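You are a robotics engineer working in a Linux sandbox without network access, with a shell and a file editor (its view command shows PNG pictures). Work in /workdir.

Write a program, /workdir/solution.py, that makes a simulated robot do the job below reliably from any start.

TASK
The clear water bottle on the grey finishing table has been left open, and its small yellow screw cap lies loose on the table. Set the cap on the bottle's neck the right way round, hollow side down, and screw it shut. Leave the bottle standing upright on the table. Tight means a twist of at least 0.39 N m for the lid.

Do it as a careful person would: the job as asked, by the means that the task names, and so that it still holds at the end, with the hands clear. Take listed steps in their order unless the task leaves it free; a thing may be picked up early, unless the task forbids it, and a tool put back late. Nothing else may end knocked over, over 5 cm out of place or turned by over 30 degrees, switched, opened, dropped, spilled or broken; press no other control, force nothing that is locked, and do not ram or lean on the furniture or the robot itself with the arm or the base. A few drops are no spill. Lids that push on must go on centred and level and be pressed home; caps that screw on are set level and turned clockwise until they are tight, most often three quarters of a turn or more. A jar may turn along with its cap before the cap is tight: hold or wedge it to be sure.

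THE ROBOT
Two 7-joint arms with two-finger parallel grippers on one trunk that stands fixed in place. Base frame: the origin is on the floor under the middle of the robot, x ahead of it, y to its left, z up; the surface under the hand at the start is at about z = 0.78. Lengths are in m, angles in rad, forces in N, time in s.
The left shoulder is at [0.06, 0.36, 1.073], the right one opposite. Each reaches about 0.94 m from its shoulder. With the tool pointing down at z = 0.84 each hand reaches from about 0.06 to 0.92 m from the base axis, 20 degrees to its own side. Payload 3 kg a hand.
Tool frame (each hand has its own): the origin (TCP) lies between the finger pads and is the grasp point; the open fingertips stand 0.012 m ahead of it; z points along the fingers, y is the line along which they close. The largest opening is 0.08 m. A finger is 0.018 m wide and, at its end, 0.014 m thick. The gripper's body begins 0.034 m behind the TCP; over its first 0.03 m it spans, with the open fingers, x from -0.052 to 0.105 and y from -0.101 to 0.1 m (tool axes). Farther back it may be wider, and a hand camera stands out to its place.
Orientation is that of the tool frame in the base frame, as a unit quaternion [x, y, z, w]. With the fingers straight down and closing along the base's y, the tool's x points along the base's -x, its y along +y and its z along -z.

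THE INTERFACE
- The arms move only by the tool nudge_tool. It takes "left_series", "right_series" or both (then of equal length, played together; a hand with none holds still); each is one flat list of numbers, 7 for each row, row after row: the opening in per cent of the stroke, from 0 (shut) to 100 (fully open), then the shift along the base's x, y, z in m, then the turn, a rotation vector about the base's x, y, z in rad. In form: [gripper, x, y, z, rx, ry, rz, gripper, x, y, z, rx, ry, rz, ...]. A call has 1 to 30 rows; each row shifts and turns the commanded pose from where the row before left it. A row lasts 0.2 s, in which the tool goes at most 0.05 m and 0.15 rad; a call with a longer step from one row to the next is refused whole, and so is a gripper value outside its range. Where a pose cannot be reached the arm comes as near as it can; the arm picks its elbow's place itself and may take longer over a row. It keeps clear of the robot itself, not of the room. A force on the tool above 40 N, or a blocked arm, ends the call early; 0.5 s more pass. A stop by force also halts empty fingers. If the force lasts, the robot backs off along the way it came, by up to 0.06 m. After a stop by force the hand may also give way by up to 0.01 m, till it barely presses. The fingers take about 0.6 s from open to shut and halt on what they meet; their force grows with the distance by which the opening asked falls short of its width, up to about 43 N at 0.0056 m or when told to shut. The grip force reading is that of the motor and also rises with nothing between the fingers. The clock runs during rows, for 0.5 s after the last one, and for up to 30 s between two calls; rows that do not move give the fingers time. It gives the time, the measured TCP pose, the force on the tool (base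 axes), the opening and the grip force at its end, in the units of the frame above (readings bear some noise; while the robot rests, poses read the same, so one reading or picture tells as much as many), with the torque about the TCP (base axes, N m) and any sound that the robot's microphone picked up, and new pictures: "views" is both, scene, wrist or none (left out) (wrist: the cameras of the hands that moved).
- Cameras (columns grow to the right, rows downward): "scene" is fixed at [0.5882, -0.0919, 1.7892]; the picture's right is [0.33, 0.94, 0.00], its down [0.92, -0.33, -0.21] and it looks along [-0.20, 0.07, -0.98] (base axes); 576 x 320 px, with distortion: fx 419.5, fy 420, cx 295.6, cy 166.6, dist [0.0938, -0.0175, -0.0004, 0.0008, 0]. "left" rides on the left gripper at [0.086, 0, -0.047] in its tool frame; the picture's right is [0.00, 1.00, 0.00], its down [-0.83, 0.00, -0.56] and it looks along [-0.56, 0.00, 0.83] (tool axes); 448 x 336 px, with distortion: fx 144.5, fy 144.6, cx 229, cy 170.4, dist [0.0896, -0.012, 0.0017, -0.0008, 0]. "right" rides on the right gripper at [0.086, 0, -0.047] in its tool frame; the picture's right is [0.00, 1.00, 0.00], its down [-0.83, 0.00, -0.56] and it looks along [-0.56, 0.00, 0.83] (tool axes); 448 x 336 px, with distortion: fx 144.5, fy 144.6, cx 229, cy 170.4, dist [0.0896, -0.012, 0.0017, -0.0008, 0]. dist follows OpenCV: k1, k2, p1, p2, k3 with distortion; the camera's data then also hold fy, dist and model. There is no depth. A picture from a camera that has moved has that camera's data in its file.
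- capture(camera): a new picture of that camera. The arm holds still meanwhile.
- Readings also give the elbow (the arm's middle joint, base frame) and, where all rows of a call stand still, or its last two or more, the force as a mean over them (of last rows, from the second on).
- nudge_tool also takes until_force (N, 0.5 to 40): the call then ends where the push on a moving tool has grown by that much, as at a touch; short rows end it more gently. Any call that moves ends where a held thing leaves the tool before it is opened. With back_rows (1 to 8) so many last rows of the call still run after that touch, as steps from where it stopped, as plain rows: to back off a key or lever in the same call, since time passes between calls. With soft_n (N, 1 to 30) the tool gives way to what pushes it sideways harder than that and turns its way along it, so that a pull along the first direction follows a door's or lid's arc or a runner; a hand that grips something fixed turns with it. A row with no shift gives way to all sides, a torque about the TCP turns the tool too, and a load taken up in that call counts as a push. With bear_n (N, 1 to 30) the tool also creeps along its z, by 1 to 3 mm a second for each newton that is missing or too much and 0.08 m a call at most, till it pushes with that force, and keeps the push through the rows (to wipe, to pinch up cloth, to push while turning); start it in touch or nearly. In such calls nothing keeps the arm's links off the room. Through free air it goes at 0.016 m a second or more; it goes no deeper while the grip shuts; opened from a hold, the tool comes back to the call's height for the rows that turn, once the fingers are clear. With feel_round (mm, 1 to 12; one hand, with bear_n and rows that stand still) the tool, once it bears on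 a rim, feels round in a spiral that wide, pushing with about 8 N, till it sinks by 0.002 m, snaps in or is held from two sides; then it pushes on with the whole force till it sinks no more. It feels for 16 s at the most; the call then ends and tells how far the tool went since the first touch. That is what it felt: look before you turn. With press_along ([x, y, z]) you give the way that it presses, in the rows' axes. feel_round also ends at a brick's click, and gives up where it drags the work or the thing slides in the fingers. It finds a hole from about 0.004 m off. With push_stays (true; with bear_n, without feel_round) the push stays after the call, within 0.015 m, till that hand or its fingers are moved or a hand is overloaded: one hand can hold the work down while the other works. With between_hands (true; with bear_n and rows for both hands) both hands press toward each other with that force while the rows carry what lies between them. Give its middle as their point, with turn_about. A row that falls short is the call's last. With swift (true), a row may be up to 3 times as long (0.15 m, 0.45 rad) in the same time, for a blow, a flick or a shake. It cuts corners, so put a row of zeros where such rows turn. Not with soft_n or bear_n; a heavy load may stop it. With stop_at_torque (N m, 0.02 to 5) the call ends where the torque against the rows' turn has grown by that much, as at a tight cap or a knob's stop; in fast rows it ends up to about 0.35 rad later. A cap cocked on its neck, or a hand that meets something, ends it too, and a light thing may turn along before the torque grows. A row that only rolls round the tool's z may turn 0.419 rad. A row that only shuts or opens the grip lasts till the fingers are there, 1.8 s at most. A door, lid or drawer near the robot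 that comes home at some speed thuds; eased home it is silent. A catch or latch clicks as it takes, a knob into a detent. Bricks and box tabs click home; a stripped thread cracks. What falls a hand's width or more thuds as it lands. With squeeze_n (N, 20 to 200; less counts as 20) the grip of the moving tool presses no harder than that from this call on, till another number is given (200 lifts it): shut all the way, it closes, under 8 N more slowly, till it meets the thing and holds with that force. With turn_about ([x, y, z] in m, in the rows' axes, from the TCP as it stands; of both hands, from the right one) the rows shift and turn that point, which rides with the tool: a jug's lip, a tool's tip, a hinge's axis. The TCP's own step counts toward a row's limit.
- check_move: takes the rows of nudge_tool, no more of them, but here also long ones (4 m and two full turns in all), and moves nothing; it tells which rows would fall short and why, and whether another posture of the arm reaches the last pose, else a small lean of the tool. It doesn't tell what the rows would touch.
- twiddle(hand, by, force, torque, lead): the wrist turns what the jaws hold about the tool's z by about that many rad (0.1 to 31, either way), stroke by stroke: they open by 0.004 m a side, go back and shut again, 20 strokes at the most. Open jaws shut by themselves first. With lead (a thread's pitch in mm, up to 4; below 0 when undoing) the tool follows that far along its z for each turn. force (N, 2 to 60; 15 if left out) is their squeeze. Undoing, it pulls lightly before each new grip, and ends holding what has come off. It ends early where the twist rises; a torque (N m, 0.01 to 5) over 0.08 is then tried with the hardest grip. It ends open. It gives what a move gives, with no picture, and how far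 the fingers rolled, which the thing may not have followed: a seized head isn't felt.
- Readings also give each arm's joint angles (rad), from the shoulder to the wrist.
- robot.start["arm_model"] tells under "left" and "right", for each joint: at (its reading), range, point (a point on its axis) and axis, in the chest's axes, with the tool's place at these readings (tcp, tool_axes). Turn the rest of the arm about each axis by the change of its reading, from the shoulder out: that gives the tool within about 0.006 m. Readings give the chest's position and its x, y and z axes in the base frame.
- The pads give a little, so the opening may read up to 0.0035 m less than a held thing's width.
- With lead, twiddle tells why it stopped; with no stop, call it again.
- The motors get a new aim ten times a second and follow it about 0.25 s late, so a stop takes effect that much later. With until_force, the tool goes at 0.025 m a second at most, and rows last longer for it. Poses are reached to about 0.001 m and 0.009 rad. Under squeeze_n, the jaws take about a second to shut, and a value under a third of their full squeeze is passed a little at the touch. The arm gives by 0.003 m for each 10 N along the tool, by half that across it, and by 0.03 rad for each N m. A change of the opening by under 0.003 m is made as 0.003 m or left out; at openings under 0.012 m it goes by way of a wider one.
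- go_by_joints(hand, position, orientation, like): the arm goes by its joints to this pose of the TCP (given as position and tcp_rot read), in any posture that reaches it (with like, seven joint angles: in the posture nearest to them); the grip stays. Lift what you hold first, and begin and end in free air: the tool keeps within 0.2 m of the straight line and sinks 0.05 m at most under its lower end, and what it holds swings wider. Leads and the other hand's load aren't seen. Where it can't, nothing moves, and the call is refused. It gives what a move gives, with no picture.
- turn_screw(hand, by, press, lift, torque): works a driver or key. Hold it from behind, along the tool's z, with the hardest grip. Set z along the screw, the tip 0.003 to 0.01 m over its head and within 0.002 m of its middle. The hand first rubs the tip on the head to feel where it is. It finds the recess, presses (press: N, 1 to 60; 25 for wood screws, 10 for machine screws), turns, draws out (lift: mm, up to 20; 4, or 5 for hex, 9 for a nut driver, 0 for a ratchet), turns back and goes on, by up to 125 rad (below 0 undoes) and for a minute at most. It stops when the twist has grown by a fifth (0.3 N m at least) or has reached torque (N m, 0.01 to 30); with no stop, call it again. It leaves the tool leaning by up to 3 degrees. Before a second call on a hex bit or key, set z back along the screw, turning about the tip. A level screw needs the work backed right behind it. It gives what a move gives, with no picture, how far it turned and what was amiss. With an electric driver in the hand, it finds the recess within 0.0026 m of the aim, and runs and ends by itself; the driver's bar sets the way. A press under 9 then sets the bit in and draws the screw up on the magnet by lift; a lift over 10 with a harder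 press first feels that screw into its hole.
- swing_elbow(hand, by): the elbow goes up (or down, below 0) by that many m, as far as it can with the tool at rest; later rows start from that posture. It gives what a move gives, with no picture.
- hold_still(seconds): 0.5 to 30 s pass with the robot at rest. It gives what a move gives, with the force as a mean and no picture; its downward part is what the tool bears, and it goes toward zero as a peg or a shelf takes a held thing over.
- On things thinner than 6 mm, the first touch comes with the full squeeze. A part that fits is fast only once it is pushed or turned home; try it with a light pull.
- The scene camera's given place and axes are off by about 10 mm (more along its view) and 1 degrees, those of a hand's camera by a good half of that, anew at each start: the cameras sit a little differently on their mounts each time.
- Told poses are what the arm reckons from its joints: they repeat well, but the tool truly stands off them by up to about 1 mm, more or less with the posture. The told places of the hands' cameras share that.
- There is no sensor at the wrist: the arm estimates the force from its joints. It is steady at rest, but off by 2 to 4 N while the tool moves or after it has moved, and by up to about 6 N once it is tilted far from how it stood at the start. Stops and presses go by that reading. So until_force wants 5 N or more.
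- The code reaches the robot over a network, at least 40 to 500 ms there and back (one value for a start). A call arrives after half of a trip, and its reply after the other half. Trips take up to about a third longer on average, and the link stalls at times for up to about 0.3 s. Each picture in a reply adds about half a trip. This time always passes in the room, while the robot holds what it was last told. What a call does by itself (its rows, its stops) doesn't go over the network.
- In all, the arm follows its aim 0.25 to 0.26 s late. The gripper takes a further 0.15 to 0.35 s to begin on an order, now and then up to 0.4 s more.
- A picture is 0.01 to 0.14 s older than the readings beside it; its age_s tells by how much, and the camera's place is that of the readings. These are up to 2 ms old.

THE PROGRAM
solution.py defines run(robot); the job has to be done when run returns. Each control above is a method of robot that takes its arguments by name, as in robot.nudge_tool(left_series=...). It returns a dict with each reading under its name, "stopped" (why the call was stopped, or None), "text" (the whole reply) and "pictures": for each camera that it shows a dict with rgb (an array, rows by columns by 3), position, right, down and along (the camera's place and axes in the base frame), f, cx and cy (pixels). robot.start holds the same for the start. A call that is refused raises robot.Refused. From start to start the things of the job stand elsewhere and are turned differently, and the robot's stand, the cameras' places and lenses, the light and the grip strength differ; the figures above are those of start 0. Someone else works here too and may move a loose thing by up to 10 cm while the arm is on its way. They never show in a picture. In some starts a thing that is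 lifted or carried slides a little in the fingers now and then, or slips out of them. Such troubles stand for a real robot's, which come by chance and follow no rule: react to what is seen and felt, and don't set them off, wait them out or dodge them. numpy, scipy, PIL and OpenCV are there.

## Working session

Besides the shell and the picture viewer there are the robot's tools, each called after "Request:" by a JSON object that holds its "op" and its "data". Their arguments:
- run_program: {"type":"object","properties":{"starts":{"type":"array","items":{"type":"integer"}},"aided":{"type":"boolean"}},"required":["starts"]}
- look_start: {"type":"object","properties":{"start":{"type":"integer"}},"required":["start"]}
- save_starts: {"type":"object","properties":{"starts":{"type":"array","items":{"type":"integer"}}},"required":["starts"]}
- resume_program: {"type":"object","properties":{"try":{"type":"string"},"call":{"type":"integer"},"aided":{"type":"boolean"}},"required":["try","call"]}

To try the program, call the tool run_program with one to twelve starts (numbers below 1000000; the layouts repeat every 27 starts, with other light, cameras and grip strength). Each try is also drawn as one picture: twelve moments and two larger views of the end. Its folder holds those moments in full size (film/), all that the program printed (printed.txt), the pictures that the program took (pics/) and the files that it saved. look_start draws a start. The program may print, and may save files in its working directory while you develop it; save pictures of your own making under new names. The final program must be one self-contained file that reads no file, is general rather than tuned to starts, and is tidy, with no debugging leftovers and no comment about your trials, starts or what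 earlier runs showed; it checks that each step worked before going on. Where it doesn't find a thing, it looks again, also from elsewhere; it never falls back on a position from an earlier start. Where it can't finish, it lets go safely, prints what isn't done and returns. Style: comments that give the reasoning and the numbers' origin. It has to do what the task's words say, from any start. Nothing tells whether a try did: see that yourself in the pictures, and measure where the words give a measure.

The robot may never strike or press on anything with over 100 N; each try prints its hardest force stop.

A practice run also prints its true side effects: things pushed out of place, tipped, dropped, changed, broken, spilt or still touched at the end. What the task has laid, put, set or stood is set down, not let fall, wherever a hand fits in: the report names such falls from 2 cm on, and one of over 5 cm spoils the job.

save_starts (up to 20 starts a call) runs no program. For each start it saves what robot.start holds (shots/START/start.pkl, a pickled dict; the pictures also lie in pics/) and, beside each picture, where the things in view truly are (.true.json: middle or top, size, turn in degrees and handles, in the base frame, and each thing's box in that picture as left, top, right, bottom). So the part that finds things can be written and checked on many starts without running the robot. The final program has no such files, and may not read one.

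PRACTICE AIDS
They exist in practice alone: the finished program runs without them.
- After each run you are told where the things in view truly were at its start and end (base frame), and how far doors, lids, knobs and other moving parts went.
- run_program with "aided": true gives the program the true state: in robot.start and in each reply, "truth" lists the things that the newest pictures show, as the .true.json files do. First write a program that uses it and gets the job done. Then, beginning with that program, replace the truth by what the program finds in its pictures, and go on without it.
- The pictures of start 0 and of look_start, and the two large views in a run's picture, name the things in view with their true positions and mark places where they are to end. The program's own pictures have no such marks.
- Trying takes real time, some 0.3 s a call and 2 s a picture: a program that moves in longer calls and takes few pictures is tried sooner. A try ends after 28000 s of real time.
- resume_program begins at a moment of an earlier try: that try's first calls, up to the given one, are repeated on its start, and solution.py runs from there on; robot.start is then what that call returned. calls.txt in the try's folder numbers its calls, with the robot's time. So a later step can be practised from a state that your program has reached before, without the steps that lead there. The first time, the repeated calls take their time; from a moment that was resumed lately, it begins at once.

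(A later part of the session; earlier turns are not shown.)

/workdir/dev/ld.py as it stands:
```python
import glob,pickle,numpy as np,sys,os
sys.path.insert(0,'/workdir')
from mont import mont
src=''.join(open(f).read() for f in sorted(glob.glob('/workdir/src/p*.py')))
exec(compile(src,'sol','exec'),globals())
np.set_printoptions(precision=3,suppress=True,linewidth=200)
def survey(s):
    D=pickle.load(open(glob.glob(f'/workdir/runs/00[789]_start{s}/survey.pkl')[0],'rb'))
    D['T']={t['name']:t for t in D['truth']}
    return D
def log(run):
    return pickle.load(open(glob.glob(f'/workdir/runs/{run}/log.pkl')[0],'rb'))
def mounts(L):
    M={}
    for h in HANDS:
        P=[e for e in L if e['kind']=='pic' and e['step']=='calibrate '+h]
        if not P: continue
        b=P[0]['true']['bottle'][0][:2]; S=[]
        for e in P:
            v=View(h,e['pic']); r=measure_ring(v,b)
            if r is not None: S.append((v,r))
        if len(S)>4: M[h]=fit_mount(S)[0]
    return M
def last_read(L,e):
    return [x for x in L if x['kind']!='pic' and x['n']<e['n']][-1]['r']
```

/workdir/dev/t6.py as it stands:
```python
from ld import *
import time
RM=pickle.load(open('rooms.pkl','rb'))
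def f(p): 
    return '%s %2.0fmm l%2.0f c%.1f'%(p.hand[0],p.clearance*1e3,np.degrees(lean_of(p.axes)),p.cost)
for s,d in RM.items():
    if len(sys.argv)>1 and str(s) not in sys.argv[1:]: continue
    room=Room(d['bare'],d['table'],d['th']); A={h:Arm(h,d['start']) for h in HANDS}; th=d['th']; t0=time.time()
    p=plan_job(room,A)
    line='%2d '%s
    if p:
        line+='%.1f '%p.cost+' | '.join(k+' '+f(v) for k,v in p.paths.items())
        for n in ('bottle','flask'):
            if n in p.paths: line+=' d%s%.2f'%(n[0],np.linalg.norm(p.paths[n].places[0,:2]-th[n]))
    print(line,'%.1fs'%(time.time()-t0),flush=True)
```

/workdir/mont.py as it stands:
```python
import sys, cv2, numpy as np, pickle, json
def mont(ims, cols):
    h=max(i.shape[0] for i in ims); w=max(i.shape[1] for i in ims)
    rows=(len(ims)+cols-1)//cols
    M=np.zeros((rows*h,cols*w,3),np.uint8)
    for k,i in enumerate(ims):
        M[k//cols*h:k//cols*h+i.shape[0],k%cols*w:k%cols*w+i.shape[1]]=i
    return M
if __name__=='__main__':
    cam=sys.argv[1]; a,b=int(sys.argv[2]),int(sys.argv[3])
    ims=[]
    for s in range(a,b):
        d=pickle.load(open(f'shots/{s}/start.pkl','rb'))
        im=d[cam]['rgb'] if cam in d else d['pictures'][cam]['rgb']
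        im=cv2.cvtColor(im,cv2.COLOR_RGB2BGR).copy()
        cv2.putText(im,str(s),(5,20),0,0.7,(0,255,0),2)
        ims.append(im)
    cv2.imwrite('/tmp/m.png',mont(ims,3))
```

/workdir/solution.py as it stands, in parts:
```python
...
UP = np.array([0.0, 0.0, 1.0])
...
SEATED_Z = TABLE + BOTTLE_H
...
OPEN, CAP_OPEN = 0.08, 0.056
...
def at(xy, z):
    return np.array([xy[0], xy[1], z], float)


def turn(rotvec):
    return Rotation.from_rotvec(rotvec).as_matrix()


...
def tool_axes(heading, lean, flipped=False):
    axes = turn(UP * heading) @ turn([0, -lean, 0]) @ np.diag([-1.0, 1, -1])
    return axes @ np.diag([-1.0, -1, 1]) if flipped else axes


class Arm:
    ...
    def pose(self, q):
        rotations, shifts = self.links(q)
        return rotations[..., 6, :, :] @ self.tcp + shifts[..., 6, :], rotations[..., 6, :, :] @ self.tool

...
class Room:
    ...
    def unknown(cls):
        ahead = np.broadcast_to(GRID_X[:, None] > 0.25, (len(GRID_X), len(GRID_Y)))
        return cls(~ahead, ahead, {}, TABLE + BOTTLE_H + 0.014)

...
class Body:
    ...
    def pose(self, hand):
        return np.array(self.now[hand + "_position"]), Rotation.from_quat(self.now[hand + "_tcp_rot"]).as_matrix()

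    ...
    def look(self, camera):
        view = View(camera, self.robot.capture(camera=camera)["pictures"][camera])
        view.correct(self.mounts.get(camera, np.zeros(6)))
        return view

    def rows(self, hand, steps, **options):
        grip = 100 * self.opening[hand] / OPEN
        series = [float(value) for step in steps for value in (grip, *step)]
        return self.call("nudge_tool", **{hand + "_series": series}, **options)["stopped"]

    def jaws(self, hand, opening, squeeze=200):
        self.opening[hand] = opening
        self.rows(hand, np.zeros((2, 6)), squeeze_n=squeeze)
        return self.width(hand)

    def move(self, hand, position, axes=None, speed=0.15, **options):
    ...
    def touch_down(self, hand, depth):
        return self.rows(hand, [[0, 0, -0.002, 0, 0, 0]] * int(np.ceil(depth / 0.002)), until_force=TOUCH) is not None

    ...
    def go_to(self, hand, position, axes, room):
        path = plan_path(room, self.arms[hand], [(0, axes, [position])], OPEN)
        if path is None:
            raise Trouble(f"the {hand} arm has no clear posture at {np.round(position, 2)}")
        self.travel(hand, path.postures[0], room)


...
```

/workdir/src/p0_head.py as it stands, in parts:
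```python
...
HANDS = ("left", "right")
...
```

View /tmp/m.png

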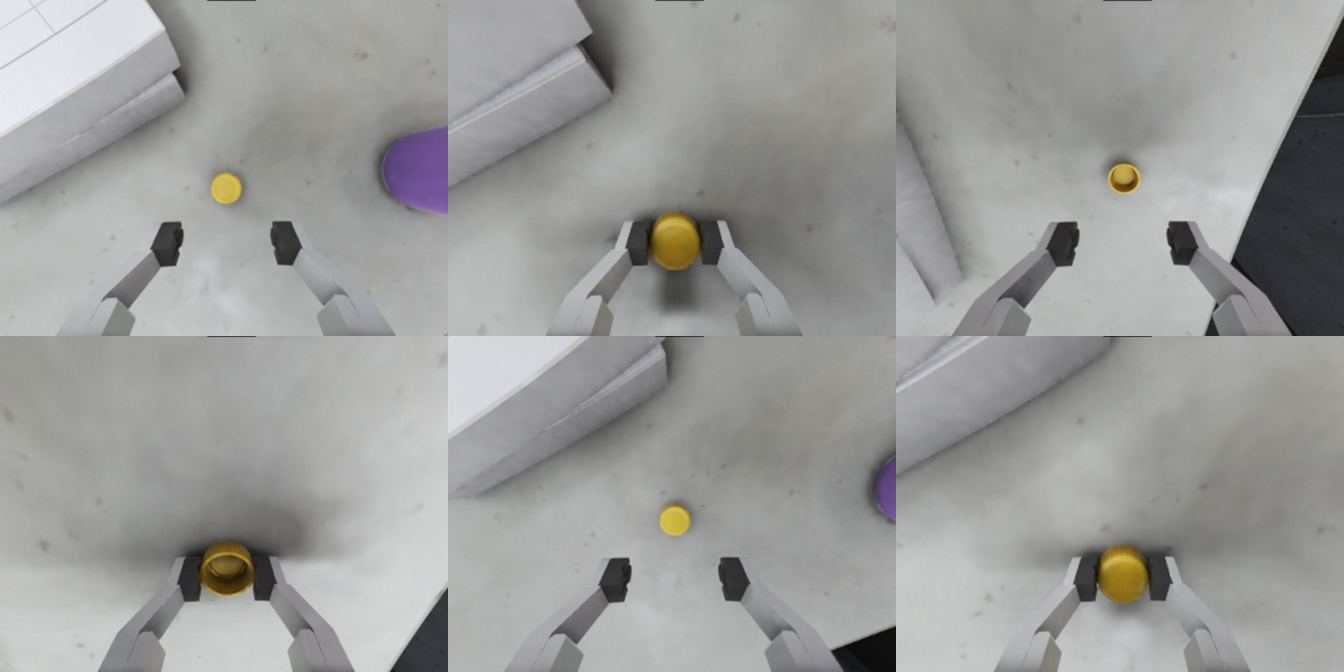

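```bash
cd /workdir/dev && cat > ts.py <<'EOF'
from ld import *
for run in sys.argv[1:]:
    L=[e for e in log(run)['log'] if e['step'].startswith('screw') and e['kind']!='pic']
    print(run,L[0]['step']); hold=L[0]['step'].split()[1]; h=HANDS[hold=='left']; last=None; tot=0
    for e in L:
        r=e['r']; T={t['name']:t for t in r.get('truth',[])}; a=e['args']
        if 'lid' in T and 'water bottle' in T:
            y=T['lid']['yaw']-T['water bottle']['yaw']
            if last is not None: tot-=(y-last+200)%360-200
            last=y
            if 'stop_at_torque' in a or 'squeeze_n' in a or np.abs(a.get(h+'_series',[0]*7)[6])>0:
                print(e['n'],'turn',tot,'b',T['water bottle']['yaw'],'z',T['lid']['centre'][2],'tilt',T['lid']['tilt'],T['water bottle']['tilt'],'T',r[h+'_wrist_torque'][2],r[hold+'_wrist_torque'][2],'w',r[h+'_width'],r[h+'_grasp_force'],r[hold+'_grasp_force'],'F',r[h+'_force'],a.get('stop_at_torque',''),(r['stopped'] or '')[:18])
EOF
python ts.py 013_start81 013_start83 | cut -c1-150; grep -h "stop" ../runs/013_start81/calls.txt | head -3; python - <<'EOF'
from ld import *
e=[e for e in log('013_start81')['log'] if e['kind']!='pic' and 'stop_at_torque' in e['args']][1]
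print(e['r']['stopped']); print(e['r']['truth'])
EOF
```

```text
013_start81 screw right 44mm lean -90 left 117mm lean 0
84 turn 0 b 159.0 z 1.038 tilt 0 0 T 0.19 0.0 w 0.0554 0.0 0.1 F [0.1, -0.7, -0.3]  
90 turn 0.0 b 159.0 z 1.038 tilt 0 0 T 0.19 -0.29 w 0.0554 0.1 40.5 F [-0.6, -1.0, 0.1]  
91 turn 0.0 b 159.0 z 1.038 tilt 0 0 T 0.2 -0.25 w 0.0554 0.1 40.9 F [-0.7, -1.0, 0.1]  
94 turn 0.0 b 159.0 z 1.038 tilt 0 0 T 0.24 0.02 w 0.0554 0.1 40.7 F [-0.3, -0.5, -0.3]  
96 turn 0.0 b 159.0 z 1.038 tilt 0 0 T 0.14 -0.01 w 0.0554 0.0 41.1 F [0.8, -1.0, -0.1]  
97 turn 0.0 b 159.0 z 1.038 tilt 0 0 T 0.04 -0.03 w 0.0554 0.1 40.5 F [-0.9, -0.3, 1.0]  
98 turn 0.0 b 159.0 z 1.038 tilt 0 0 T 0.2 0.09 w 0.0554 0.1 40.8 F [-1.8, -0.1, -1.1]  
99 turn 0.0 b 159.0 z 1.038 tilt 0 0 T 0.19 0.01 w 0.0306 41.3 40.5 F [-1.6, -1.6, 0.0]  
100 turn 137.0 b 159.0 z 1.037 tilt 0 0 T 0.33 -0.11 w 0.0306 41.0 41.3 F [2.8, 1.5, -3.2] 0.39 
107 turn 137.0 b 159.0 z 1.037 tilt 0 0 T 0.26 0.01 w 0.0557 0.0 41.2 F [-1.3, 0.1, -0.3]  
114 turn 137.0 b 159.0 z 1.037 tilt 0 0 T 0.14 0.02 w 0.0557 0.1 41.0 F [-0.8, 0.7, -0.2]  
115 turn 137.0 b 159.0 z 1.037 tilt 0 0 T 0.23 -0.06 w 0.0306 40.5 40.7 F [-1.3, -0.5, -0.1]  
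116 turn 254.0 b 159.0 z 1.035 tilt 0 0 T 0.0 0.14 w 0.0306 40.9 41.4 F [-1.9, -1.0, 0.3] 0.39 stopped in row 27 
123 turn 254.0 b 158.0 z 1.035 tilt 0 0 T 0.26 -0.11 w 0.0557 0.0 40.9 F [-1.3, -0.8, 1.5]  
130 turn 254.0 b 158.0 z 1.035 tilt 0 0 T 0.26 -0.05 w 0.0557 0.0 40.7 F [-1.0, -1.3, 0.1]  
131 turn 254.0 b 158.0 z 1.035 tilt 0 0 T 0.21 -0.02 w 0.0306 40.1 41.0 F [-0.9, -1.4, -0.5]  
132 turn 258.0 b 158.0 z 1.035 tilt 0 0 T -0.07 0.33 w 0.0306 41.2 41.2 F [-1.3, -1.6, -1.4] 0.49 stopped in row 3 (
139 turn 259.0 b 158.0 z 1.035 tilt 0 0 T 0.31 -0.05 w 0.0557 0.0 40.7 F [-1.2, 0.0, 0.2]  
146 turn 259.0 b 158.0 z 1.035 tilt 0 0 T 0.26 -0.03 w 0.0557 0.0 40.5 F [-1.2, -1.3, 0.0]  
147 turn 259.0 b 158.0 z 1.035 tilt 0 0 T 0.26 -0.05 w 0.0308 41.4 41.1 F [-1.0, -0.7, -0.9]  
148 turn 263.0 b 157.0 z 1.035 tilt 0 0 T -0.2 0.49 w 0.0308 40.7 40.5 F [-1.7, -0.9, 0.5] 0.59 stopped in row 3 (
155 turn 263.0 b 156.0 z 1.035 tilt 0 0 T 0.16 0.16 w 0.0559 0.0 40.7 F [-0.4, -0.1, -0.8]  
162 turn 263.0 b 156.0 z 1.035 tilt 0 0 T 0.18 0.15 w 0.0559 0.0 40.7 F [0.0, 0.1, -0.5]  
163 turn 263.0 b 156.0 z 1.035 tilt 0 0 T 0.17 0.17 w 0.0306 40.5 40.5 F [0.0, -0.1, -0.4]  
164 turn 268.0 b 156.0 z 1.035 tilt 0 0 T -0.12 0.35 w 0.0306 41.0 41.3 F [-1.2, 0.6, -0.4] 0.69 stopped in row 3 (
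171 turn 268.0 b 155.0 z 1.035 tilt 0 0 T 0.2 0.08 w 0.0557 0.0 40.6 F [-0.8, -0.8, -1.1]  
178 turn 268.0 b 155.0 z 1.035 tilt 0 0 T 0.08 0.11 w 0.0557 0.2 40.4 F [-1.5, 0.3, -0.6]  
179 turn 268.0 b 155.0 z 1.035 tilt 0 0 T 0.2 0.14 w 0.0304 40.2 41.0 F [-1.0, 1.1, 0.2]  
180 turn 270.0 b 154.0 z 1.035 tilt 0 0 T 0.35 -0.1 w 0.0306 41.2 41.1 F [-0.5, -1.4, 0.8] 0.7899999999999999 stopped in row 3 (
187 turn 270.0 b 154.0 z 1.035 tilt 0 0 T 0.28 -0.07 w 0.0557 0.0 40.5 F [-0.6, -1.6, 0.6]  
194 turn 270.0 b 154.0 z 1.035 tilt 0 0 T 0.26 -0.05 w 0.0557 0.1 40.5 F [-1.2, -1.2, -0.2]  
195 turn 270.0 b 154.0 z 1.035 tilt 0 0 T 0.24 -0.03 w 0.0306 40.9 40.7 F [-1.7, -1.4, -0.4]  
196 turn 270.0 b 152.0 z 1.035 tilt 0 0 T 0.33 -0.15 w 0.0306 40.6 40.3 F [-1.0, 0.2, -0.7] 0.8899999999999999 stopped in row 3 (
203 turn 270.0 b 152.0 z 1.035 tilt 0 0 T 0.37 -0.08 w 0.0557 0.0 41.1 F [-1.3, 0.2, -1.4]  
210 turn 270.0 b 152.0 z 1.035 tilt 0 0 T 0.19 -0.1 w 0.0557 0.1 40.9 F [-1.4, -1.4, -0.4]  
211 turn 270.0 b 152.0 z 1.035 tilt 0 0 T 0.15 -0.06 w 0.0306 41.0 40.9 F [-1.3, -1.3, 0.2]  
212 turn 269.0 b 144.0 z 1.035 tilt 0 0 T 0.21 -0.01 w 0.0306 41.1 35.8 F [-1.4, 0.7, -0.6] 0.9899999999999999 stopped in row 10 
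219 turn 270.0 b 144.0 z 1.035 tilt 0 0 T 0.32 -0.15 w 0.0554 0.0 34.6 F [-0.5, 0.4, -0.7]  
226 turn 270.0 b 144.0 z 1.035 tilt 0 0 T 0.38 -0.07 w 0.0554 0.0 35.3 F [-0.7, -0.5, -1.7]  
227 turn 270.0 b 144.0 z 1.035 tilt 0 0 T 0.34 -0.08 w 0.0554 0.1 35.7 F [0.1, -0.2, -1.4]  
228 turn 270.0 b 144.0 z 1.035 tilt 0 0 T 0.22 -0.1 w 0.0554 0.0 35.3 F [-0.2, 0.0, -1.8]  
231 turn 270.0 b 144.0 z 1.035 tilt 0 0 T 0.29 0.21 w 0.0554 0.0 0.0 F [-1.7, -1.2, -0.3]  
013_start83 screw right 42mm lean -90 left 106mm lean 20
89 turn 0 b -81.0 z 1.038 tilt 0 0 T 0.11 -0.02 w 0.0554 0.0 0.1 F [1.0, -1.4, -1.4]  
94 turn 0.0 b -81.0 z 1.038 tilt 0 0 T 0.06 0.19 w 0.0554 0.2 34.4 F [1.6, -0.6, 0.0]  
95 turn 0.0 b -81.0 z 1.038 tilt 0 0 T 0.13 0.24 w 0.0554 0.1 34.9 F [1.6, -1.6, -0.5]  
100 turn 0.0 b -81.0 z 1.038 tilt 0 0 T 0.19 0.24 w 0.0554 0.0 34.8 F [0.7, -1.8, -0.3]  
102 turn 0.0 b -81.0 z 1.038 tilt 0 0 T 0.12 0.22 w 0.0554 0.0 34.1 F [0.6, -1.4, 0.8]  
103 turn 0.0 b -81.0 z 1.038 tilt 0 0 T 0.19 0.18 w 0.0554 0.2 34.9 F [1.6, -1.7, 0.9]  
104 turn 0.0 b -81.0 z 1.038 tilt 0 0 T 0.08 0.2 w 0.0554 0.1 35.0 F [-0.2, -0.4, -0.5]  
105 turn 0.0 b -81.0 z 1.038 tilt 0 0 T 0.06 0.2 w 0.031 35.0 35.3 F [-0.9, 0.6, -1.9]  
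106 turn 67.0 b -82.0 z 1.037 tilt 0 0 T -0.03 0.32 w 0.031 35.3 34.9 F [0.9, 0.3, -0.1] 0.39 
113 turn 68.0 b -81.0 z 1.037 tilt 0 0 T 0.12 0.35 w 0.0558 0.1 34.8 F [1.5, -1.3, -0.3]  
120 turn 68.0 b -81.0 z 1.037 tilt 0 0 T 0.08 0.32 w 0.0558 0.0 35.3 F [0.6, -0.7, 0.9]  
121 turn 68.0 b -82.0 z 1.037 tilt 0 0 T 0.14 0.38 w 0.031 35.3 35.4 F [1.4, 0.5, 0.2]  
122 turn 137.0 b -82.0 z 1.037 tilt 0 0 T 0.05 0.33 w 0.031 34.9 34.6 F [0.2, 0.2, -0.6] 0.39 
129 turn 138.0 b -81.0 z 1.036 tilt 0 0 T -0.04 0.36 w 0.0558 0.1 34.6 F [1.5, -1.3, -0.5]  
136 turn 138.0 b -81.0 z 1.036 tilt 0 0 T 0.02 0.41 w 0.0558 0.0 35.0 F [1.3, -0.7, -0.8]  
137 turn 138.0 b -81.0 z 1.036 tilt 0 0 T 0.0 0.26 w 0.0306 35.5 34.7 F [-0.2, 1.3, -0.7]  
138 turn 205.0 b -82.0 z 1.036 tilt 0 0 T 0.1 0.11 w 0.0306 34.8 35.2 F [0.9, -0.6, -1.0] 0.39 
145 turn 206.0 b -81.0 z 1.036 tilt 0 0 T -0.03 0.13 w 0.0554 0.0 34.7 F [1.1, -1.6, 0.5]  
152 turn 206.0 b -81.0 z 1.036 tilt 0 0 T 0.14 0.26 w 0.0554 0.0 34.8 F [-0.4, -0.8, -0.4]  
153 turn 206.0 b -81.0 z 1.036 tilt 0 0 T 0.13 0.26 w 0.031 34.5 34.9 F [-1.0, 1.4, -0.9]  
154 turn 260.0 b -82.0 z 1.035 tilt 0 0 T 0.08 0.27 w 0.031 35.0 34.7 F [0.0, 1.0, -0.5] 0.39 stopped in row 13 
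161 turn 260.0 b -82.0 z 1.035 tilt 0 0 T 0.06 0.28 w 0.0558 0.0 34.9 F [0.4, -1.2, 0.3]  
168 turn 259.0 b -83.0 z 1.035 tilt 0 0 T 0.1 0.31 w 0.0558 0.0 35.4 F [0.9, -1.6, 0.9]  
169 turn 259.0 b -83.0 z 1.035 tilt 0 0 T 0.12 0.29 w 0.0306 35.1 34.8 F [0.8, -1.7, 1.2]  
170 turn 264.0 b -83.0 z 1.035 tilt 0 0 T -0.3 0.63 w 0.0306 34.8 34.9 F [-0.1, -0.4, -0.7] 0.49 stopped in row 3 (
177 turn 264.0 b -84.0 z 1.035 tilt 0 0 T 0.04 0.28 w 0.0554 0.1 35.0 F [1.5, -0.3, -1.0]  
184 turn 263.0 b -84.0 z 1.035 tilt 0 0 T 0.15 0.27 w 0.0554 0.1 35.5 F [-0.1, -1.0, -0.6]  
185 turn 263.0 b -84.0 z 1.035 tilt 0 0 T 0.0 0.29 w 0.0306 34.7 35.0 F [0.2, -0.5, -0.3]  
186 turn 264.0 b -85.0 z 1.035 tilt 0 0 T -0.05 0.33 w 0.0306 35.2 34.9 F [-0.2, 0.2, -1.0] 0.59 stopped in row 3 (
193 turn 265.0 b -85.0 z 1.035 tilt 0 0 T 0.14 0.26 w 0.0554 0.0 35.4 F [0.7, -0.2, -1.5]  
200 turn 265.0 b -85.0 z 1.035 tilt 0 0 T 0.12 0.27 w 0.0554 0.0 34.9 F [2.1, -0.8, 0.0]  
201 turn 265.0 b -85.0 z 1.035 tilt 0 0 T 0.12 0.26 w 0.0306 35.2 35.0 F [1.5, -0.7, -0.5]  
202 turn 269.0 b -86.0 z 1.035 tilt 0 0 T 0.02 0.17 w 0.0306 34.8 34.7 F [1.0, -0.8, -0.6] 0.69 stopped in row 4 (
209 turn 269.0 b -86.0 z 1.035 tilt 0 0 T 0.09 0.11 w 0.0558 0.1 35.0 F [1.2, -1.1, -0.6]  
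216 turn 269.0 b -86.0 z 1.035 tilt 0 0 T 0.17 0.13 w 0.0558 0.0 34.7 F [1.9, -0.9, -0.4]  
217 turn 269.0 b -86.0 z 1.035 tilt 0 0 T 0.11 0.18 w 0.031 35.5 34.9 F [0.4, 0.4, -0.6]  
218 turn 269.0 b -87.0 z 1.035 tilt 0 0 T -0.1 0.58 w 0.0306 35.0 34.7 F [0.0, -0.3, 0.3] 0.7899999999999999 stopped in row 10 
225 turn 269.0 b -88.0 z 1.035 tilt 0 0 T 0.09 0.42 w 0.0554 0.1 34.6 F [1.2, -1.4, 0.0]  
232 turn 269.0 b -88.0 z 1.035 tilt 0 0 T 0.07 0.46 w 0.0554 0.2 35.0 F [1.6, -0.5, -0.6]  
233 turn 269.0 b -88.0 z 1.035 tilt 0 0 T 0.06 0.42 w 0.031 34.8 34.8 F [1.4, -0.1, -0.8]  
234 turn 269.0 b -89.0 z 1.035 tilt 1 1 T -0.17 0.69 w 0.0306 34.4 35.5 F [0.2, -0.6, -1.1] 0.8899999999999999 stopped in row 11 
241 turn 269.0 b -90.0 z 1.035 tilt 1 1 T 0.14 0.3 w 0.0554 0.0 35.2 F [1.0, -2.2, -0.4]  
248 turn 269.0 b -90.0 z 1.035 tilt 1 1 T 0.13 0.25 w 0.0554 0.1 34.8 F [1.4, -1.4, 0.0]  
249 turn 269.0 b -90.0 z 1.035 tilt 0 0 T 0.1 0.27 w 0.031 34.9 34.7 F [0.8, -1.4, 1.0]  
250 turn 270.0 b -91.0 z 1.035 tilt 1 1 T 0.78 -0.83 w 0.0306 34.6 34.8 F [1.8, 3.5, -1.2] 0.9899999999999999 
257 turn 269.0 b -90.0 z 1.035 tilt 0 0 T 0.07 -0.07 w 0.0554 0.0 34.9 F [1.2, -0.5, -1.0]  
264 turn 269.0 b -90.0 z 1.035 tilt 0 0 T -0.03 -0.04 w 0.0554 0.0 34.6 F [0.3, -0.5, -0.5]  
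265 turn 269.0 b -90.0 z 1.035 tilt 0 0 T 0.06 -0.06 w 0.031 34.5 35.1 F [0.5, -0.6, 0.6]  
266 turn 270.0 b -91.0 z 1.035 tilt 1 1 T 0.72 -0.6 w 0.0306 33.9 34.9 F [1.7, 3.1, -0.9] 0.9899999999999999 
273 turn 269.0 b -90.0 z 1.035 tilt 0 0 T 0.07 0.05 w 0.0554 0.0 34.6 F [1.5, -1.9, -0.8]  
280 turn 269.0 b -90.0 z 1.035 tilt 0 0 T 0.01 0.03 w 0.0554 0.0 35.1 F [1.2, -1.1, 0.8]  
281 turn 269.0 b -90.0 z 1.035 tilt 0 0 T 0.03 0.02 w 0.031 35.6 35.0 F [0.0, -0.4, 0.3]  
282 turn 270.0 b -91.0 z 1.035 tilt 1 1 T 0.85 -0.56 w 0.0306 34.9 35.2 F [3.5, 3.0, -0.8] 0.9899999999999999 
289 turn 269.0 b -90.0 z 1.035 tilt 0 0 T 0.11 0.12 w 0.0558 0.0 34.6 F [1.4, -1.5, -0.5]  
296 turn 269.0 b -90.0 z 1.035 tilt 0 0 T 0.19 0.14 w 0.0558 0.1 34.4 F [2.1, -1.6, -0.1]  
297 turn 269.0 b -90.0 z 1.035 tilt 0 0 T 0.15 0.07 w 0.0313 35.0 34.5 F [1.5, -0.4, -0.1]  
298 turn 269.0 b -92.0 z 1.035 tilt 1 1 T 0.61 -0.4 w 0.0306 35.2 34.8 F [3.7, 4.1, -0.2] 0.9899999999999999 
305 turn 269.0 b -90.0 z 1.035 tilt 0 0 T 0.0 0.15 w 0.0554 0.0 34.9 F [2.3, -1.5, -0.5]  
312 turn 269.0 b -90.0 z 1.035 tilt 0 0 T 0.12 0.19 w 0.0554 0.0 34.9 F [1.2, -2.2, -0.4]  
313 turn 269.0 b -90.0 z 1.035 tilt 0 0 T 0.15 0.18 w 0.031 35.1 35.1 F [1.5, -1.5, -0.6]  
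314 turn 269.0 b -92.0 z 1.035 tilt 1 1 T 0.59 -0.63 w 0.0306 32.9 34.5 F [3.9, 3.2, -0.8] 0.9899999999999999 
321 turn 269.0 b -91.0 z 1.035 tilt 1 1 T 0.0 0.15 w 0.0554 0.0 34.3 F [1.9, -0.9, -0.8]  
328 turn 269.0 b -91.0 z 1.035 tilt 1 1 T 0.04 0.08 w 0.0554 0.0 34.9 F [1.2, -0.9, -0.2]  
329 turn 269.0 b -91.0 z 1.035 tilt 0 0 T 0.08 0.12 w 0.0313 34.9 34.7 F [0.4, -0.6, -1.0]  
330 turn 270.0 b -92.0 z 1.036 tilt 1 2 T 0.77 -0.36 w 0.0306 34.7 35.3 F [1.4, 5.0, -0.1] 0.9899999999999999 
337 turn 269.0 b -91.0 z 1.035 tilt 0 0 T -0.04 0.19 w 0.0565 0.1 34.5 F [1.4, -1.5, -0.8]  
344 turn 269.0 b -91.0 z 1.035 tilt 0 0 T 0.06 0.09 w 0.0565 0.1 34.5 F [0.8, -0.8, -1.4]  
345 turn 269.0 b -91.0 z 1.035 tilt 0 0 T -0.04 0.12 w 0.0565 0.1 34.8 F [1.9, -0.4, -1.3]  
346 turn 269.0 b -91.0 z 1.035 tilt 0 0 T 0.03 0.04 w 0.0565 0.1 34.4 F [1.9, -0.9, -1.0]  
350 turn 269.0 b -91.0 z 1.035 tilt 0 0 T 0.08 0.15 w 0.0565 0.1 0.0 F [2.0, -0.5, -0.3]  
stopped in row 27 (left hand): the torque grew by the amount asked; the commanded pose is now the measured one
[{'name': 'water bottle', 'centre': [0.592, -0.099, 0.909], 'size': [0.075, 0.075, 0.258], 'yaw': 159.0, 'tilt': 0, 'foot_top_z': [0.78, 1.038]}, {'name': 'lid', 'centre': [0.592, -0.098, 1.035], 'size': [0.032, 0.032, 0.013], 'yaw': 11.0, 'tilt': 0, 'foot_top_z': [1.029, 1.042]}, {'name': 'statement stack', 'centre': [0.698, 0.107, 0.825], 'size': [0.21, 0.297, 0.03], 'yaw': -90.0, 'tilt': 0, 'foot_top_z': [0.81, 0.84]}, {'name': 'statement stack', 'centre': [0.698, 0.107, 0.795], 'size': [0.21, 0.297, 0.03], 'yaw': -94.0, 'tilt': 0, 'foot_top_z': [0.78, 0.81]}, {'name': 'drink flask', 'centre': [0.317, -0.127, 0.906], 'size': [0.076, 0.076, 0.252], 'yaw': -94.0, 'tilt': 0, 'foot_top_z': [0.78, 1.032]}]
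```

```bash
cd /workdir
cat > dev/e7.py <<'EOF'
def run(robot):
    np.set_printoptions(precision=4,suppress=True)
    b=Body(robot); room=Room.unknown(); xy=np.array([.5922,-.098]); cap=np.array([.442,.0345]); h='left'
    def T(n): return [(t['centre'],t['tilt']) for t in b.now.get('truth',[]) if t['name']==n]
    b.go_to('right',np.array([.42,-.38,1.25]),tool_axes(.7,0),room)
    ax=tool_axes(-.7,0); b.jaws(h,CAP_OPEN); b.go_to(h,at(cap,1.13),ax,room); b.move(h,at(cap,.802),ax); b.look(h)
    print(b.touch_down(h,.016),b.pose(h)[0],b.now[h+'_force']); print(b.jaws(h,0),b.pose(h)[0],T('lid'),b.now[h+'_force'])
    z0=b.pose(h)[0][2]
    b.move(h,at(cap,1.1),ax); b.move(h,at(xy,1.1),ax); b.look(h)
    up=z0-.7865; zs=SEATED_Z+up; ex,ey=ax[:,0],ax[:,1]
    def show(tag): 
        p=b.pose(h)[0]-at(xy,zs); print(tag,'tcp %.1f %.1f %.1f'%(p@ex*1e3,p@ey*1e3,p[2]*1e3),T('lid'),T('water bottle'))
    def over(o,axes=ax,dz=.011):
        b.move(h,at(b.pose(h)[0],zs+dz),speed=.05); b.move(h,at(xy,zs+dz)+o,axes); b.move(h,at(xy,zs+dz)+o,axes)
    for e in ex,ey:
        for k in (0,.7,-.7,1.4,-1.4,2.1,-2.1):
            over(e*k*1e-3); b.touch_down(h,.018); show('straight %.1f'%k)
    for sign in 1,-1:
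      for o in ((0,0),(2,0),(-2,0),(0,2),(0,-2),(3,2),(-3,-2)):
        o=(o[0]*ex+o[1]*ey)*1e-3; u=sign*ex; rot=np.cross(UP,u)*.2; tilted=turn(rot)@ax
        over(o+.003*u+(turn(rot)-np.eye(3))@(up*UP),tilted,.014); b.touch_down(h,.018); p=b.pose(h)[0]; z1=p[2]-zs
        b.rows(h,[[0,0,.0005,0,0,0]]+[[*(-.0015*u),0,0,0]]*3)
        b.rows(h,[[0,0,0,*(-rot/5)]]*5,turn_about=(.014*u-(up+.005)*UP).tolist(),until_force=6)
        b.move(h,at(xy,b.pose(h)[0][2])+o,ax); b.touch_down(h,.012); show('tilt %d %s z1 %.1f'%(sign,np.round([o@ex*1e3,o@ey*1e3]),z1*1e3))
        b.jaws(h,0)
    b.jaws(h,CAP_OPEN); b.move(h,at(xy,1.12))
EOF
cat src/p[0-4]*.py dev/e7.py > solution.py
```

```text
(no output)
```

Request:
{"op": "run_program", "data": {"starts": [0], "aided": true}}

```text
start 0: the program ran to its end; ended at 232 s after 195 calls; force stops 0; side effects: water bottle/cap on the floor; picture: runs/014_start0/film.png
truly, at the start (base frame, m): water bottle middle [0.592, -0.098, 0.909], turned 159.0 degrees; drink flask middle [0.317, -0.127, 0.906], turned -94.0 degrees; statement stack middle [0.698, 0.107, 0.825], turned -90.0 degrees
truly, at the end (base frame, m): water bottle middle [0.587, -0.093, 0.909], turned 160.0 degrees; drink flask middle [0.317, -0.127, 0.906], turned -94.0 degrees; statement stack middle [0.698, 0.107, 0.825], turned -90.0 degrees; statement stack middle [0.698, 0.107, 0.795], turned -94.0 degrees
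91, -0.096, 0.909], 0)]
straight -0.7 tcp -0.7 -0.6 6.2 [([0.592, -0.099, 1.044], 0)] [([0.591, -0.096, 0.909], 0)]
straight 1.4 tcp 1.7 0.5 -0.1 [([0.591, -0.096, 1.038], 0)] [([0.591, -0.096, 0.909], 0)]
straight -1.4 tcp -1.7 0.6 6.5 [([0.594, -0.099, 1.045], 1)] [([0.59, -0.095, 0.909], 0)]
straight 2.1 tcp 2.5 -0.0 6.1 [([0.59, -0.096, 1.044], 0)] [([0.59, -0.095, 0.909], 0)]
straight -2.1 tcp -2.5 0.3 6.5 [([0.594, -0.099, 1.045], 1)] [([0.59, -0.095, 0.909], 0)]
straight 0.0 tcp -0.2 -0.4 6.3 [([0.592, -0.098, 1.045], 0)] [([0.59, -0.095, 0.909], 0)]
straight 0.7 tcp -0.7 0.7 6.4 [([0.593, -0.098, 1.045], 0)] [([0.59, -0.095, 0.909], 0)]
straight -0.7 tcp -0.2 -1.0 6.5 [([0.591, -0.099, 1.045], 0)] [([0.59, -0.095, 0.909], 0)]
straight 1.4 tcp -0.3 1.4 6.4 [([0.593, -0.097, 1.044], 0)] [([0.59, -0.095, 0.909], 0)]
straight -1.4 tcp 0.1 -1.7 6.2 [([0.591, -0.099, 1.045], 1)] [([0.59, -0.095, 0.909], 0)]
straight 2.1 tcp 0.0 2.1 6.3 [([0.593, -0.096, 1.044], 0)] [([0.59, -0.095, 0.909], 0)]
straight -2.1 tcp 0.2 -2.6 6.3 [([0.59, -0.1, 1.045], 0)] [([0.59, -0.095, 0.909], 0)]
tilt 1 [0. 0.] z1 9.0 tcp -0.9 1.0 6.3 [([0.593, -0.098, 1.045], 1)] [([0.59, -0.095, 0.909], 0)]
tilt 1 [ 2. -0.] z1 3.8 tcp 2.0 0.0 -0.1 [([0.59, -0.097, 1.038], 0)] [([0.59, -0.096, 0.909], 0)]
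tilt 1 [-2.  0.] z1 8.6 tcp -2.1 -0.5 6.0 [([0.593, -0.1, 1.044], 1)] [([0.587, -0.093, 0.909], 0)]
tilt 1 [0. 2.] z1 9.1 tcp -0.3 2.2 6.1 [([0.593, -0.097, 1.044], 0)] [([0.587, -0.093, 0.909], 0)]
tilt 1 [-0. -2.] z1 9.0 tcp -0.3 -2.2 6.1 [([0.591, -0.1, 1.045], 1)] [([0.587, -0.093, 0.909], 0)]
tilt 1 [3. 2.] z1 8.9 tcp 3.0 1.8 6.5 [([0.591, -0.095, 1.045], 1)] [([0.587, -0.093, 0.909], 0)]
tilt 1 [-3. -2.] z1 8.6 tcp -3.2 -2.0 6.4 [([0.593, -0.102, 1.045], 1)] [([0.587, -0.093, 0.909], 0)]
tilt -1 [0. 0.] z1 4.8 tcp -0.2 -0.7 6.0 [([0.591, -0.099, 1.044], 1)] [([0.587, -0.093, 0.909], 0)]
tilt -1 [ 2. -0.] z1 5.0 tcp 1.7 0.0 6.1 [([0.591, -0.097, 1.044], 1)] [([0.587, -0.093, 0.909], 0)]
tilt -1 [-2.  0.] z1 4.5 tcp -2.4 -0.2 6.1 [([0.593, -0.1, 1.045], 0)] [([0.587, -0.093, 0.909], 0)]
tilt -1 [0. 2.] z1 5.1 tcp -0.4 1.8 6.3 [([0.593, -0.097, 1.044], 1)] [([0.587, -0.093, 0.909], 0)]
tilt -1 [-0. -2.] z1 5.3 tcp -0.2 -2.1 6.4 [([0.591, -0.1, 1.045], 1)] [([0.587, -0.093, 0.909], 0)]
tilt -1 [3. 2.] z1 5.0 tcp 2.8 1.9 6.2 [([0.591, -0.095, 1.044], 1)] [([0.587, -0.093, 0.909], 0)]
tilt -1 [-3. -2.] z1 5.1 tcp -3.6 -2.3 6.4 [([0.593, -0.102, 1.045], 1)] [([0.587, -0.093, 0.909], 0)]
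```

```bash
cd /workdir && head -8 runs/014_start0/printed.txt; cd dev; python t6.py
```

```text
True [0.4429 0.0347 0.7923] [1.0, 1.0, 0.8]
0.0304 [0.4428 0.0347 0.7923] [([0.442, 0.035, 0.787], 0)] [1.2, 1.0, 0.3]
straight 0.0 tcp -0.3 0.3 -0.1 [([0.592, -0.098, 1.038], 0)] [([0.592, -0.098, 0.909], 0)]
straight 0.7 tcp 0.5 -0.6 6.2 [([0.591, -0.098, 1.044], 0)] [([0.591, -0.096, 0.909], 0)]
straight -0.7 tcp -0.7 -0.6 6.2 [([0.592, -0.099, 1.044], 0)] [([0.591, -0.096, 0.909], 0)]
straight 1.4 tcp 1.7 0.5 -0.1 [([0.591, -0.096, 1.038], 0)] [([0.591, -0.096, 0.909], 0)]
straight -1.4 tcp -1.7 0.6 6.5 [([0.594, -0.099, 1.045], 1)] [([0.59, -0.095, 0.909], 0)]
straight 2.1 tcp 2.5 -0.0 6.1 [([0.59, -0.096, 1.044], 0)] [([0.59, -0.095, 0.909], 0)]
 0 0.3 pick l 50mm l 0 c0.0 | seat l 120mm l 0 c0.0 | hold r 43mm l-90 c0.2 | screw l 117mm l 0 c0.0 0.3s
 1 1.6 pick l 43mm l25 c0.5 | seat l 51mm l25 c0.0 | hold r 34mm l-90 c0.7 | screw l 47mm l20 c0.3 0.9s
 2 0.8 pick l 46mm l25 c0.5 | seat l 114mm l25 c0.0 | hold l 42mm l-90 c0.3 | screw r 100mm l 0 c0.1 0.4s
 3 1.2 pick l 41mm l25 c0.9 | seat l 115mm l25 c0.0 | hold l 42mm l-90 c0.3 | screw r 111mm l 0 c0.0 0.7s
 4 0.5 pick l 50mm l 0 c0.1 | seat l 120mm l 0 c0.1 | hold r 42mm l-90 c0.3 | screw l 117mm l 0 c0.1 0.2s
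 5 0.9 pick r 40mm l25 c0.6 | seat r 70mm l25 c0.0 | hold r 43mm l-90 c0.2 | screw l 61mm l 0 c0.0 1.0s
 6 2.1 pick l 56mm l25 c0.4 | seat l 115mm l25 c0.1 | hold r 32mm l90 c1.1 | screw l 106mm l40 c0.5 6.2s
 7 4.4 flask l 128mm l 0 c0.0 | pick r 33mm l45 c1.7 | seat r 109mm l45 c0.0 | hold l 43mm l-90 c0.3 | screw r 117mm l 0 c0.0 df0.11 31.4s
 8 3.7 flask l 52mm l 0 c0.0 | pick l 40mm l-15 c1.0 | seat l 112mm l-15 c0.0 | hold r 43mm l-90 c0.2 | screw l 117mm l 0 c0.0 df0.10 41.8s
 9 3.6 pick l 24mm l45 c2.9 | seat l 98mm l45 c0.1 | hold l 37mm l-90 c0.5 | screw r 117mm l 0 c0.1 33.9s
10 1.3 pick l 38mm l35 c1.0 | seat l 112mm l35 c0.0 | hold l 44mm l-90 c0.3 | screw r 117mm l 0 c0.0 0.5s
11 1.8 pick r 43mm l15 c0.3 | seat r 118mm l15 c0.1 | hold l 35mm l-90 c1.1 | screw r 112mm l20 c0.3 0.6s
12 2.1 pick l 47mm l35 c0.7 | seat l 112mm l35 c0.1 | hold r 39mm l-90 c0.6 | screw l 60mm l60 c0.7 1.0s
13 1.8 pick l 53mm l25 c0.4 | seat l 115mm l25 c0.0 | hold l 43mm l-90 c0.2 | screw r 33mm l40 c1.2 1.5s
14 1.2 pick l 43mm l25 c0.8 | seat l 115mm l25 c0.1 | hold l 48mm l-90 c0.2 | screw r 88mm l 0 c0.1 0.4s
15 1.9 pick r 48mm l 0 c0.1 | seat r 101mm l 0 c0.1 | hold r 30mm l-90 c1.0 | screw l 47mm l60 c0.7 0.8s
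16 3.8 flask l 122mm l40 c0.3 | pick l 46mm l25 c0.4 | seat l 112mm l25 c0.0 | hold r 43mm l-90 c0.2 | screw l 117mm l 0 c0.0 df0.28 45.7s
17 4.0 bottle r 67mm l20 c0.1 | pick l 47mm l25 c0.4 | seat l 69mm l25 c0.1 | hold r 43mm l-90 c0.3 | screw l 39mm l40 c0.8 db0.07 20.4s
18 0.9 pick l 41mm l15 c0.4 | seat l 118mm l15 c0.1 | hold r 51mm l-90 c0.2 | screw l 112mm l20 c0.3 0.6s
19 0.3 pick l 50mm l 0 c0.0 | seat l 120mm l 0 c0.1 | hold l 47mm l-90 c0.1 | screw r 117mm l 0 c0.0 0.4s
20 2.2 bottle l 54mm l 0 c0.1 | pick l 40mm l25 c0.7 | seat l 66mm l25 c0.0 | hold r 46mm l-90 c0.1 | screw l 50mm l 0 c0.1 db0.04 15.1s
21 0.7 pick r 41mm l15 c0.3 | seat r 118mm l15 c0.1 | hold l 48mm l-90 c0.2 | screw r 117mm l 0 c0.1 0.4s
22 1.9 pick l 41mm l35 c1.0 | seat l 70mm l35 c0.1 | hold r 44mm l-90 c0.2 | screw l 60mm l40 c0.5 0.6s
23 1.0 pick r 46mm l 0 c0.1 | seat r 120mm l 0 c0.1 | hold r 43mm l-90 c0.3 | screw l 99mm l40 c0.5 0.5s
24 3.4 flask l 162mm l 0 c0.0 | pick l 40mm l-15 c0.8 | seat l 118mm l-15 c0.0 | hold l 47mm l-90 c0.2 | screw r 117mm l 0 c0.0 df0.07 14.4s
25 1.0 pick l 48mm l25 c0.5 | seat l 87mm l25 c0.1 | hold r 49mm l-90 c0.1 | screw l 80mm l20 c0.3 0.7s
26 0.5 pick r 46mm l 0 c0.2 | seat r 120mm l 0 c0.1 | hold l 43mm l-90 c0.2 | screw r 117mm l 0 c0.0 0.2s
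```

```bash
cd /workdir && cat > dev/e7.py <<'EOF'
def run(robot):
    np.set_printoptions(precision=4,suppress=True)
    b=Body(robot); room=Room.unknown(); xy=np.array([.5922,-.098]); cap=np.array([.442,.0345]); h='left'
    def T(n): return [(t['centre'],t['tilt']) for t in b.now.get('truth',[]) if t['name']==n][0]
    b.go_to('right',np.array([.42,-.38,1.25]),tool_axes(.7,0),room)
    ax=tool_axes(-.7,0); b.jaws(h,CAP_OPEN); b.go_to(h,at(cap,1.13),ax,room); b.move(h,at(cap,.802),ax); b.look(h)
    b.touch_down(h,.016); b.jaws(h,0); z0=b.pose(h)[0][2]
    b.move(h,at(cap,1.1),ax); b.move(h,at(xy,1.1),ax); b.look(h)
    up=z0-.7865; zs=SEATED_Z+up; ex,ey=ax[:,0],ax[:,1]
    for sign in 1,-1:
      for o in ((0,0),(2,0),(-2,0),(0,1),(0,-1),(3,.5),(-3,-.5),(0,2),(0,-2),(1,1.5),(-1,-1.5)):
        b.move(h,at(b.pose(h)[0],zs+.016),ax,speed=.05); xy=np.array(T('water bottle')[0][:2])
        o=(o[0]*ex+o[1]*ey)*1e-3; u=sign*ex; rot=np.cross(UP,u)*.25; tilted=turn(rot)@ax
        aim=at(xy,zs+.014)+o+.004*u+(turn(rot)-np.eye(3))@(up*UP)
        b.move(h,aim,tilted); b.move(h,aim,tilted); b.touch_down(h,.018); p=b.pose(h)[0]; z1=p[2]-zs; y1=(p-at(xy,0))@ey
        b.rows(h,[[0,0,.0005,0,0,0]]+[[*(-.0015*u),0,0,0]]*4); f=b.now[h+'_force']; t1=T('water bottle')
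        s=b.rows(h,[[0,0,0,*(-rot/5)]]*5,turn_about=(.014*u-(up+.005)*UP).tolist(),until_force=6)
        b.touch_down(h,.012); p=b.pose(h)[0]-at(xy,zs); t2=T('water bottle')
        print(sign,np.round([o@ex*1e3,o@ey*1e3],1),'y %.1f z1 %.1f'%(y1*1e3,z1*1e3),bool(s),'end %.1f %.1f z %.1f'%(p@ex*1e3,p@ey*1e3,p[2]*1e3),'lid tilt',T('lid')[1],np.round((np.array(t1[0][:2])-xy)*1e3),t1[1],np.round((np.array(t2[0][:2])-xy)*1e3),t2[1])
    b.move(h,at(xy,1.12))
EOF
cat src/p[0-4]*.py dev/e7.py > solution.py
```

```text
(no output)
```

Request:
{"op": "run_program", "data": {"starts": [0], "aided": true}}

```text
start 0: the program ran to its end; ended at 238 s after 166 calls; force stops 0; side effects: water bottle/cap is still touched; picture: runs/015_start0/film.png
truly, at the start (base frame, m): water bottle middle [0.592, -0.098, 0.909], turned 159.0 degrees; drink flask middle [0.317, -0.127, 0.906], turned -94.0 degrees; statement stack middle [0.698, 0.107, 0.825], turned -90.0 degrees
truly, at the end (base frame, m): water bottle middle [0.565, -0.063, 0.909], turned 163.0 degrees; lid middle [0.567, -0.059, 1.115], turned -90.0 degrees; drink flask middle [0.317, -0.127, 0.906], turned -94.0 degrees; statement stack middle [0.698, 0.107, 0.825], turned -90.0 degrees; statement stack middle [0.698, 0.107, 0.795], turned -94.0 degrees
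1 [0. 0.] y -0.1 z1 4.3 False end -2.4 -0.4 z -0.3 lid tilt 0 [ 1. -1.] 1 [ 1. -2.] 0
1 [ 2. -0.] y -0.2 z1 4.5 False end -0.8 -0.6 z -0.1 lid tilt 0 [0. 0.] 0 [0. 0.] 0
1 [-2.  0.] y -0.4 z1 2.5 False end -4.2 -1.0 z 0.0 lid tilt 1 [ 1. -2.] 1 [ 2. -3.] 1
1 [0. 1.] y 0.8 z1 6.0 False end -2.1 1.0 z -0.1 lid tilt 1 [ 1. -1.] 1 [1. 0.] 0
1 [-0. -1.] y -1.6 z1 6.4 False end -2.7 -1.5 z -0.2 lid tilt 1 [ 1. -1.] 1 [ 1. -2.] 1
1 [3.  0.5] y 0.4 z1 4.1 False end -0.2 0.3 z -0.2 lid tilt 1 [0. 0.] 0 [0. 0.] 0
1 [-3.  -0.5] y -0.7 z1 1.6 True end -4.5 -0.4 z -0.4 lid tilt 1 [ 2. -2.] 1 [ 2. -3.] 1
1 [0. 2.] y 2.1 z1 4.4 False end -2.8 1.3 z -0.1 lid tilt 1 [2. 1.] 1 [3. 1.] 1
1 [-0. -2.] y -2.0 z1 4.6 False end -2.5 -2.8 z -0.3 lid tilt 1 [ 0. -2.] 1 [ 0. -2.] 1
1 [1.  1.5] y 1.7 z1 6.9 False end -1.2 1.4 z 6.0 lid tilt 0 [ 0. -1.] 1 [-1.  0.] 0
1 [-1.  -1.5] y -1.2 z1 4.8 False end -3.6 -1.2 z -0.3 lid tilt 1 [ 1. -2.] 1 [ 1. -2.] 1
-1 [0. 0.] y 0.0 z1 5.0 False end 2.8 0.8 z -0.4 lid tilt 0 [-1.  2.] 1 [-1.  3.] 0
-1 [ 2. -0.] y -0.1 z1 1.8 False end 5.0 0.5 z -0.2 lid tilt 1 [-2.  2.] 1 [-1.  2.] 1
-1 [-2.  0.] y 0.0 z1 4.2 False end 0.3 0.0 z -0.8 lid tilt 0 [0. 0.] 0 [0. 0.] 0
-1 [0. 1.] y 0.6 z1 4.0 False end 1.5 1.0 z -0.9 lid tilt 0 [-1.  1.] 0 [-1.  2.] 0
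-1 [-0. -1.] y 0.1 z1 3.9 True end 2.4 1.0 z -0.7 lid tilt 0 [-1.  1.] 1 [-1.  2.] 0
-1 [3.  0.5] y 0.6 z1 9.1 False end 5.7 0.8 z 5.7 lid tilt 1 [ 0. -1.] 0 [ 0. -1.] 0
-1 [-3.  -0.5] y -0.7 z1 4.5 False end -0.5 -1.2 z -0.8 lid tilt 0 [0. 0.] 0 [-1. -1.] 0
-1 [0. 2.] y 1.7 z1 6.1 False end 2.6 1.6 z -0.6 lid tilt 1 [-1.  2.] 1 [-1.  2.] 1
-1 [-0. -2.] y -1.4 z1 5.6 False end 2.1 -1.7 z -0.7 lid tilt 0 [-2.  1.] 1 [-3.  0.] 0
-1 [1.  1.5] y 1.7 z1 3.5 False end 2.7 1.3 z -0.9 lid tilt 0 [0. 2.] 1 [-1.  2.] 0
-1 [-1.  -1.5] y -1.8 z1 3.3 False end 1.3 -1.9 z -0.8 lid tilt 0 [-2. -1.] 1 [-3. -1.] 0
```

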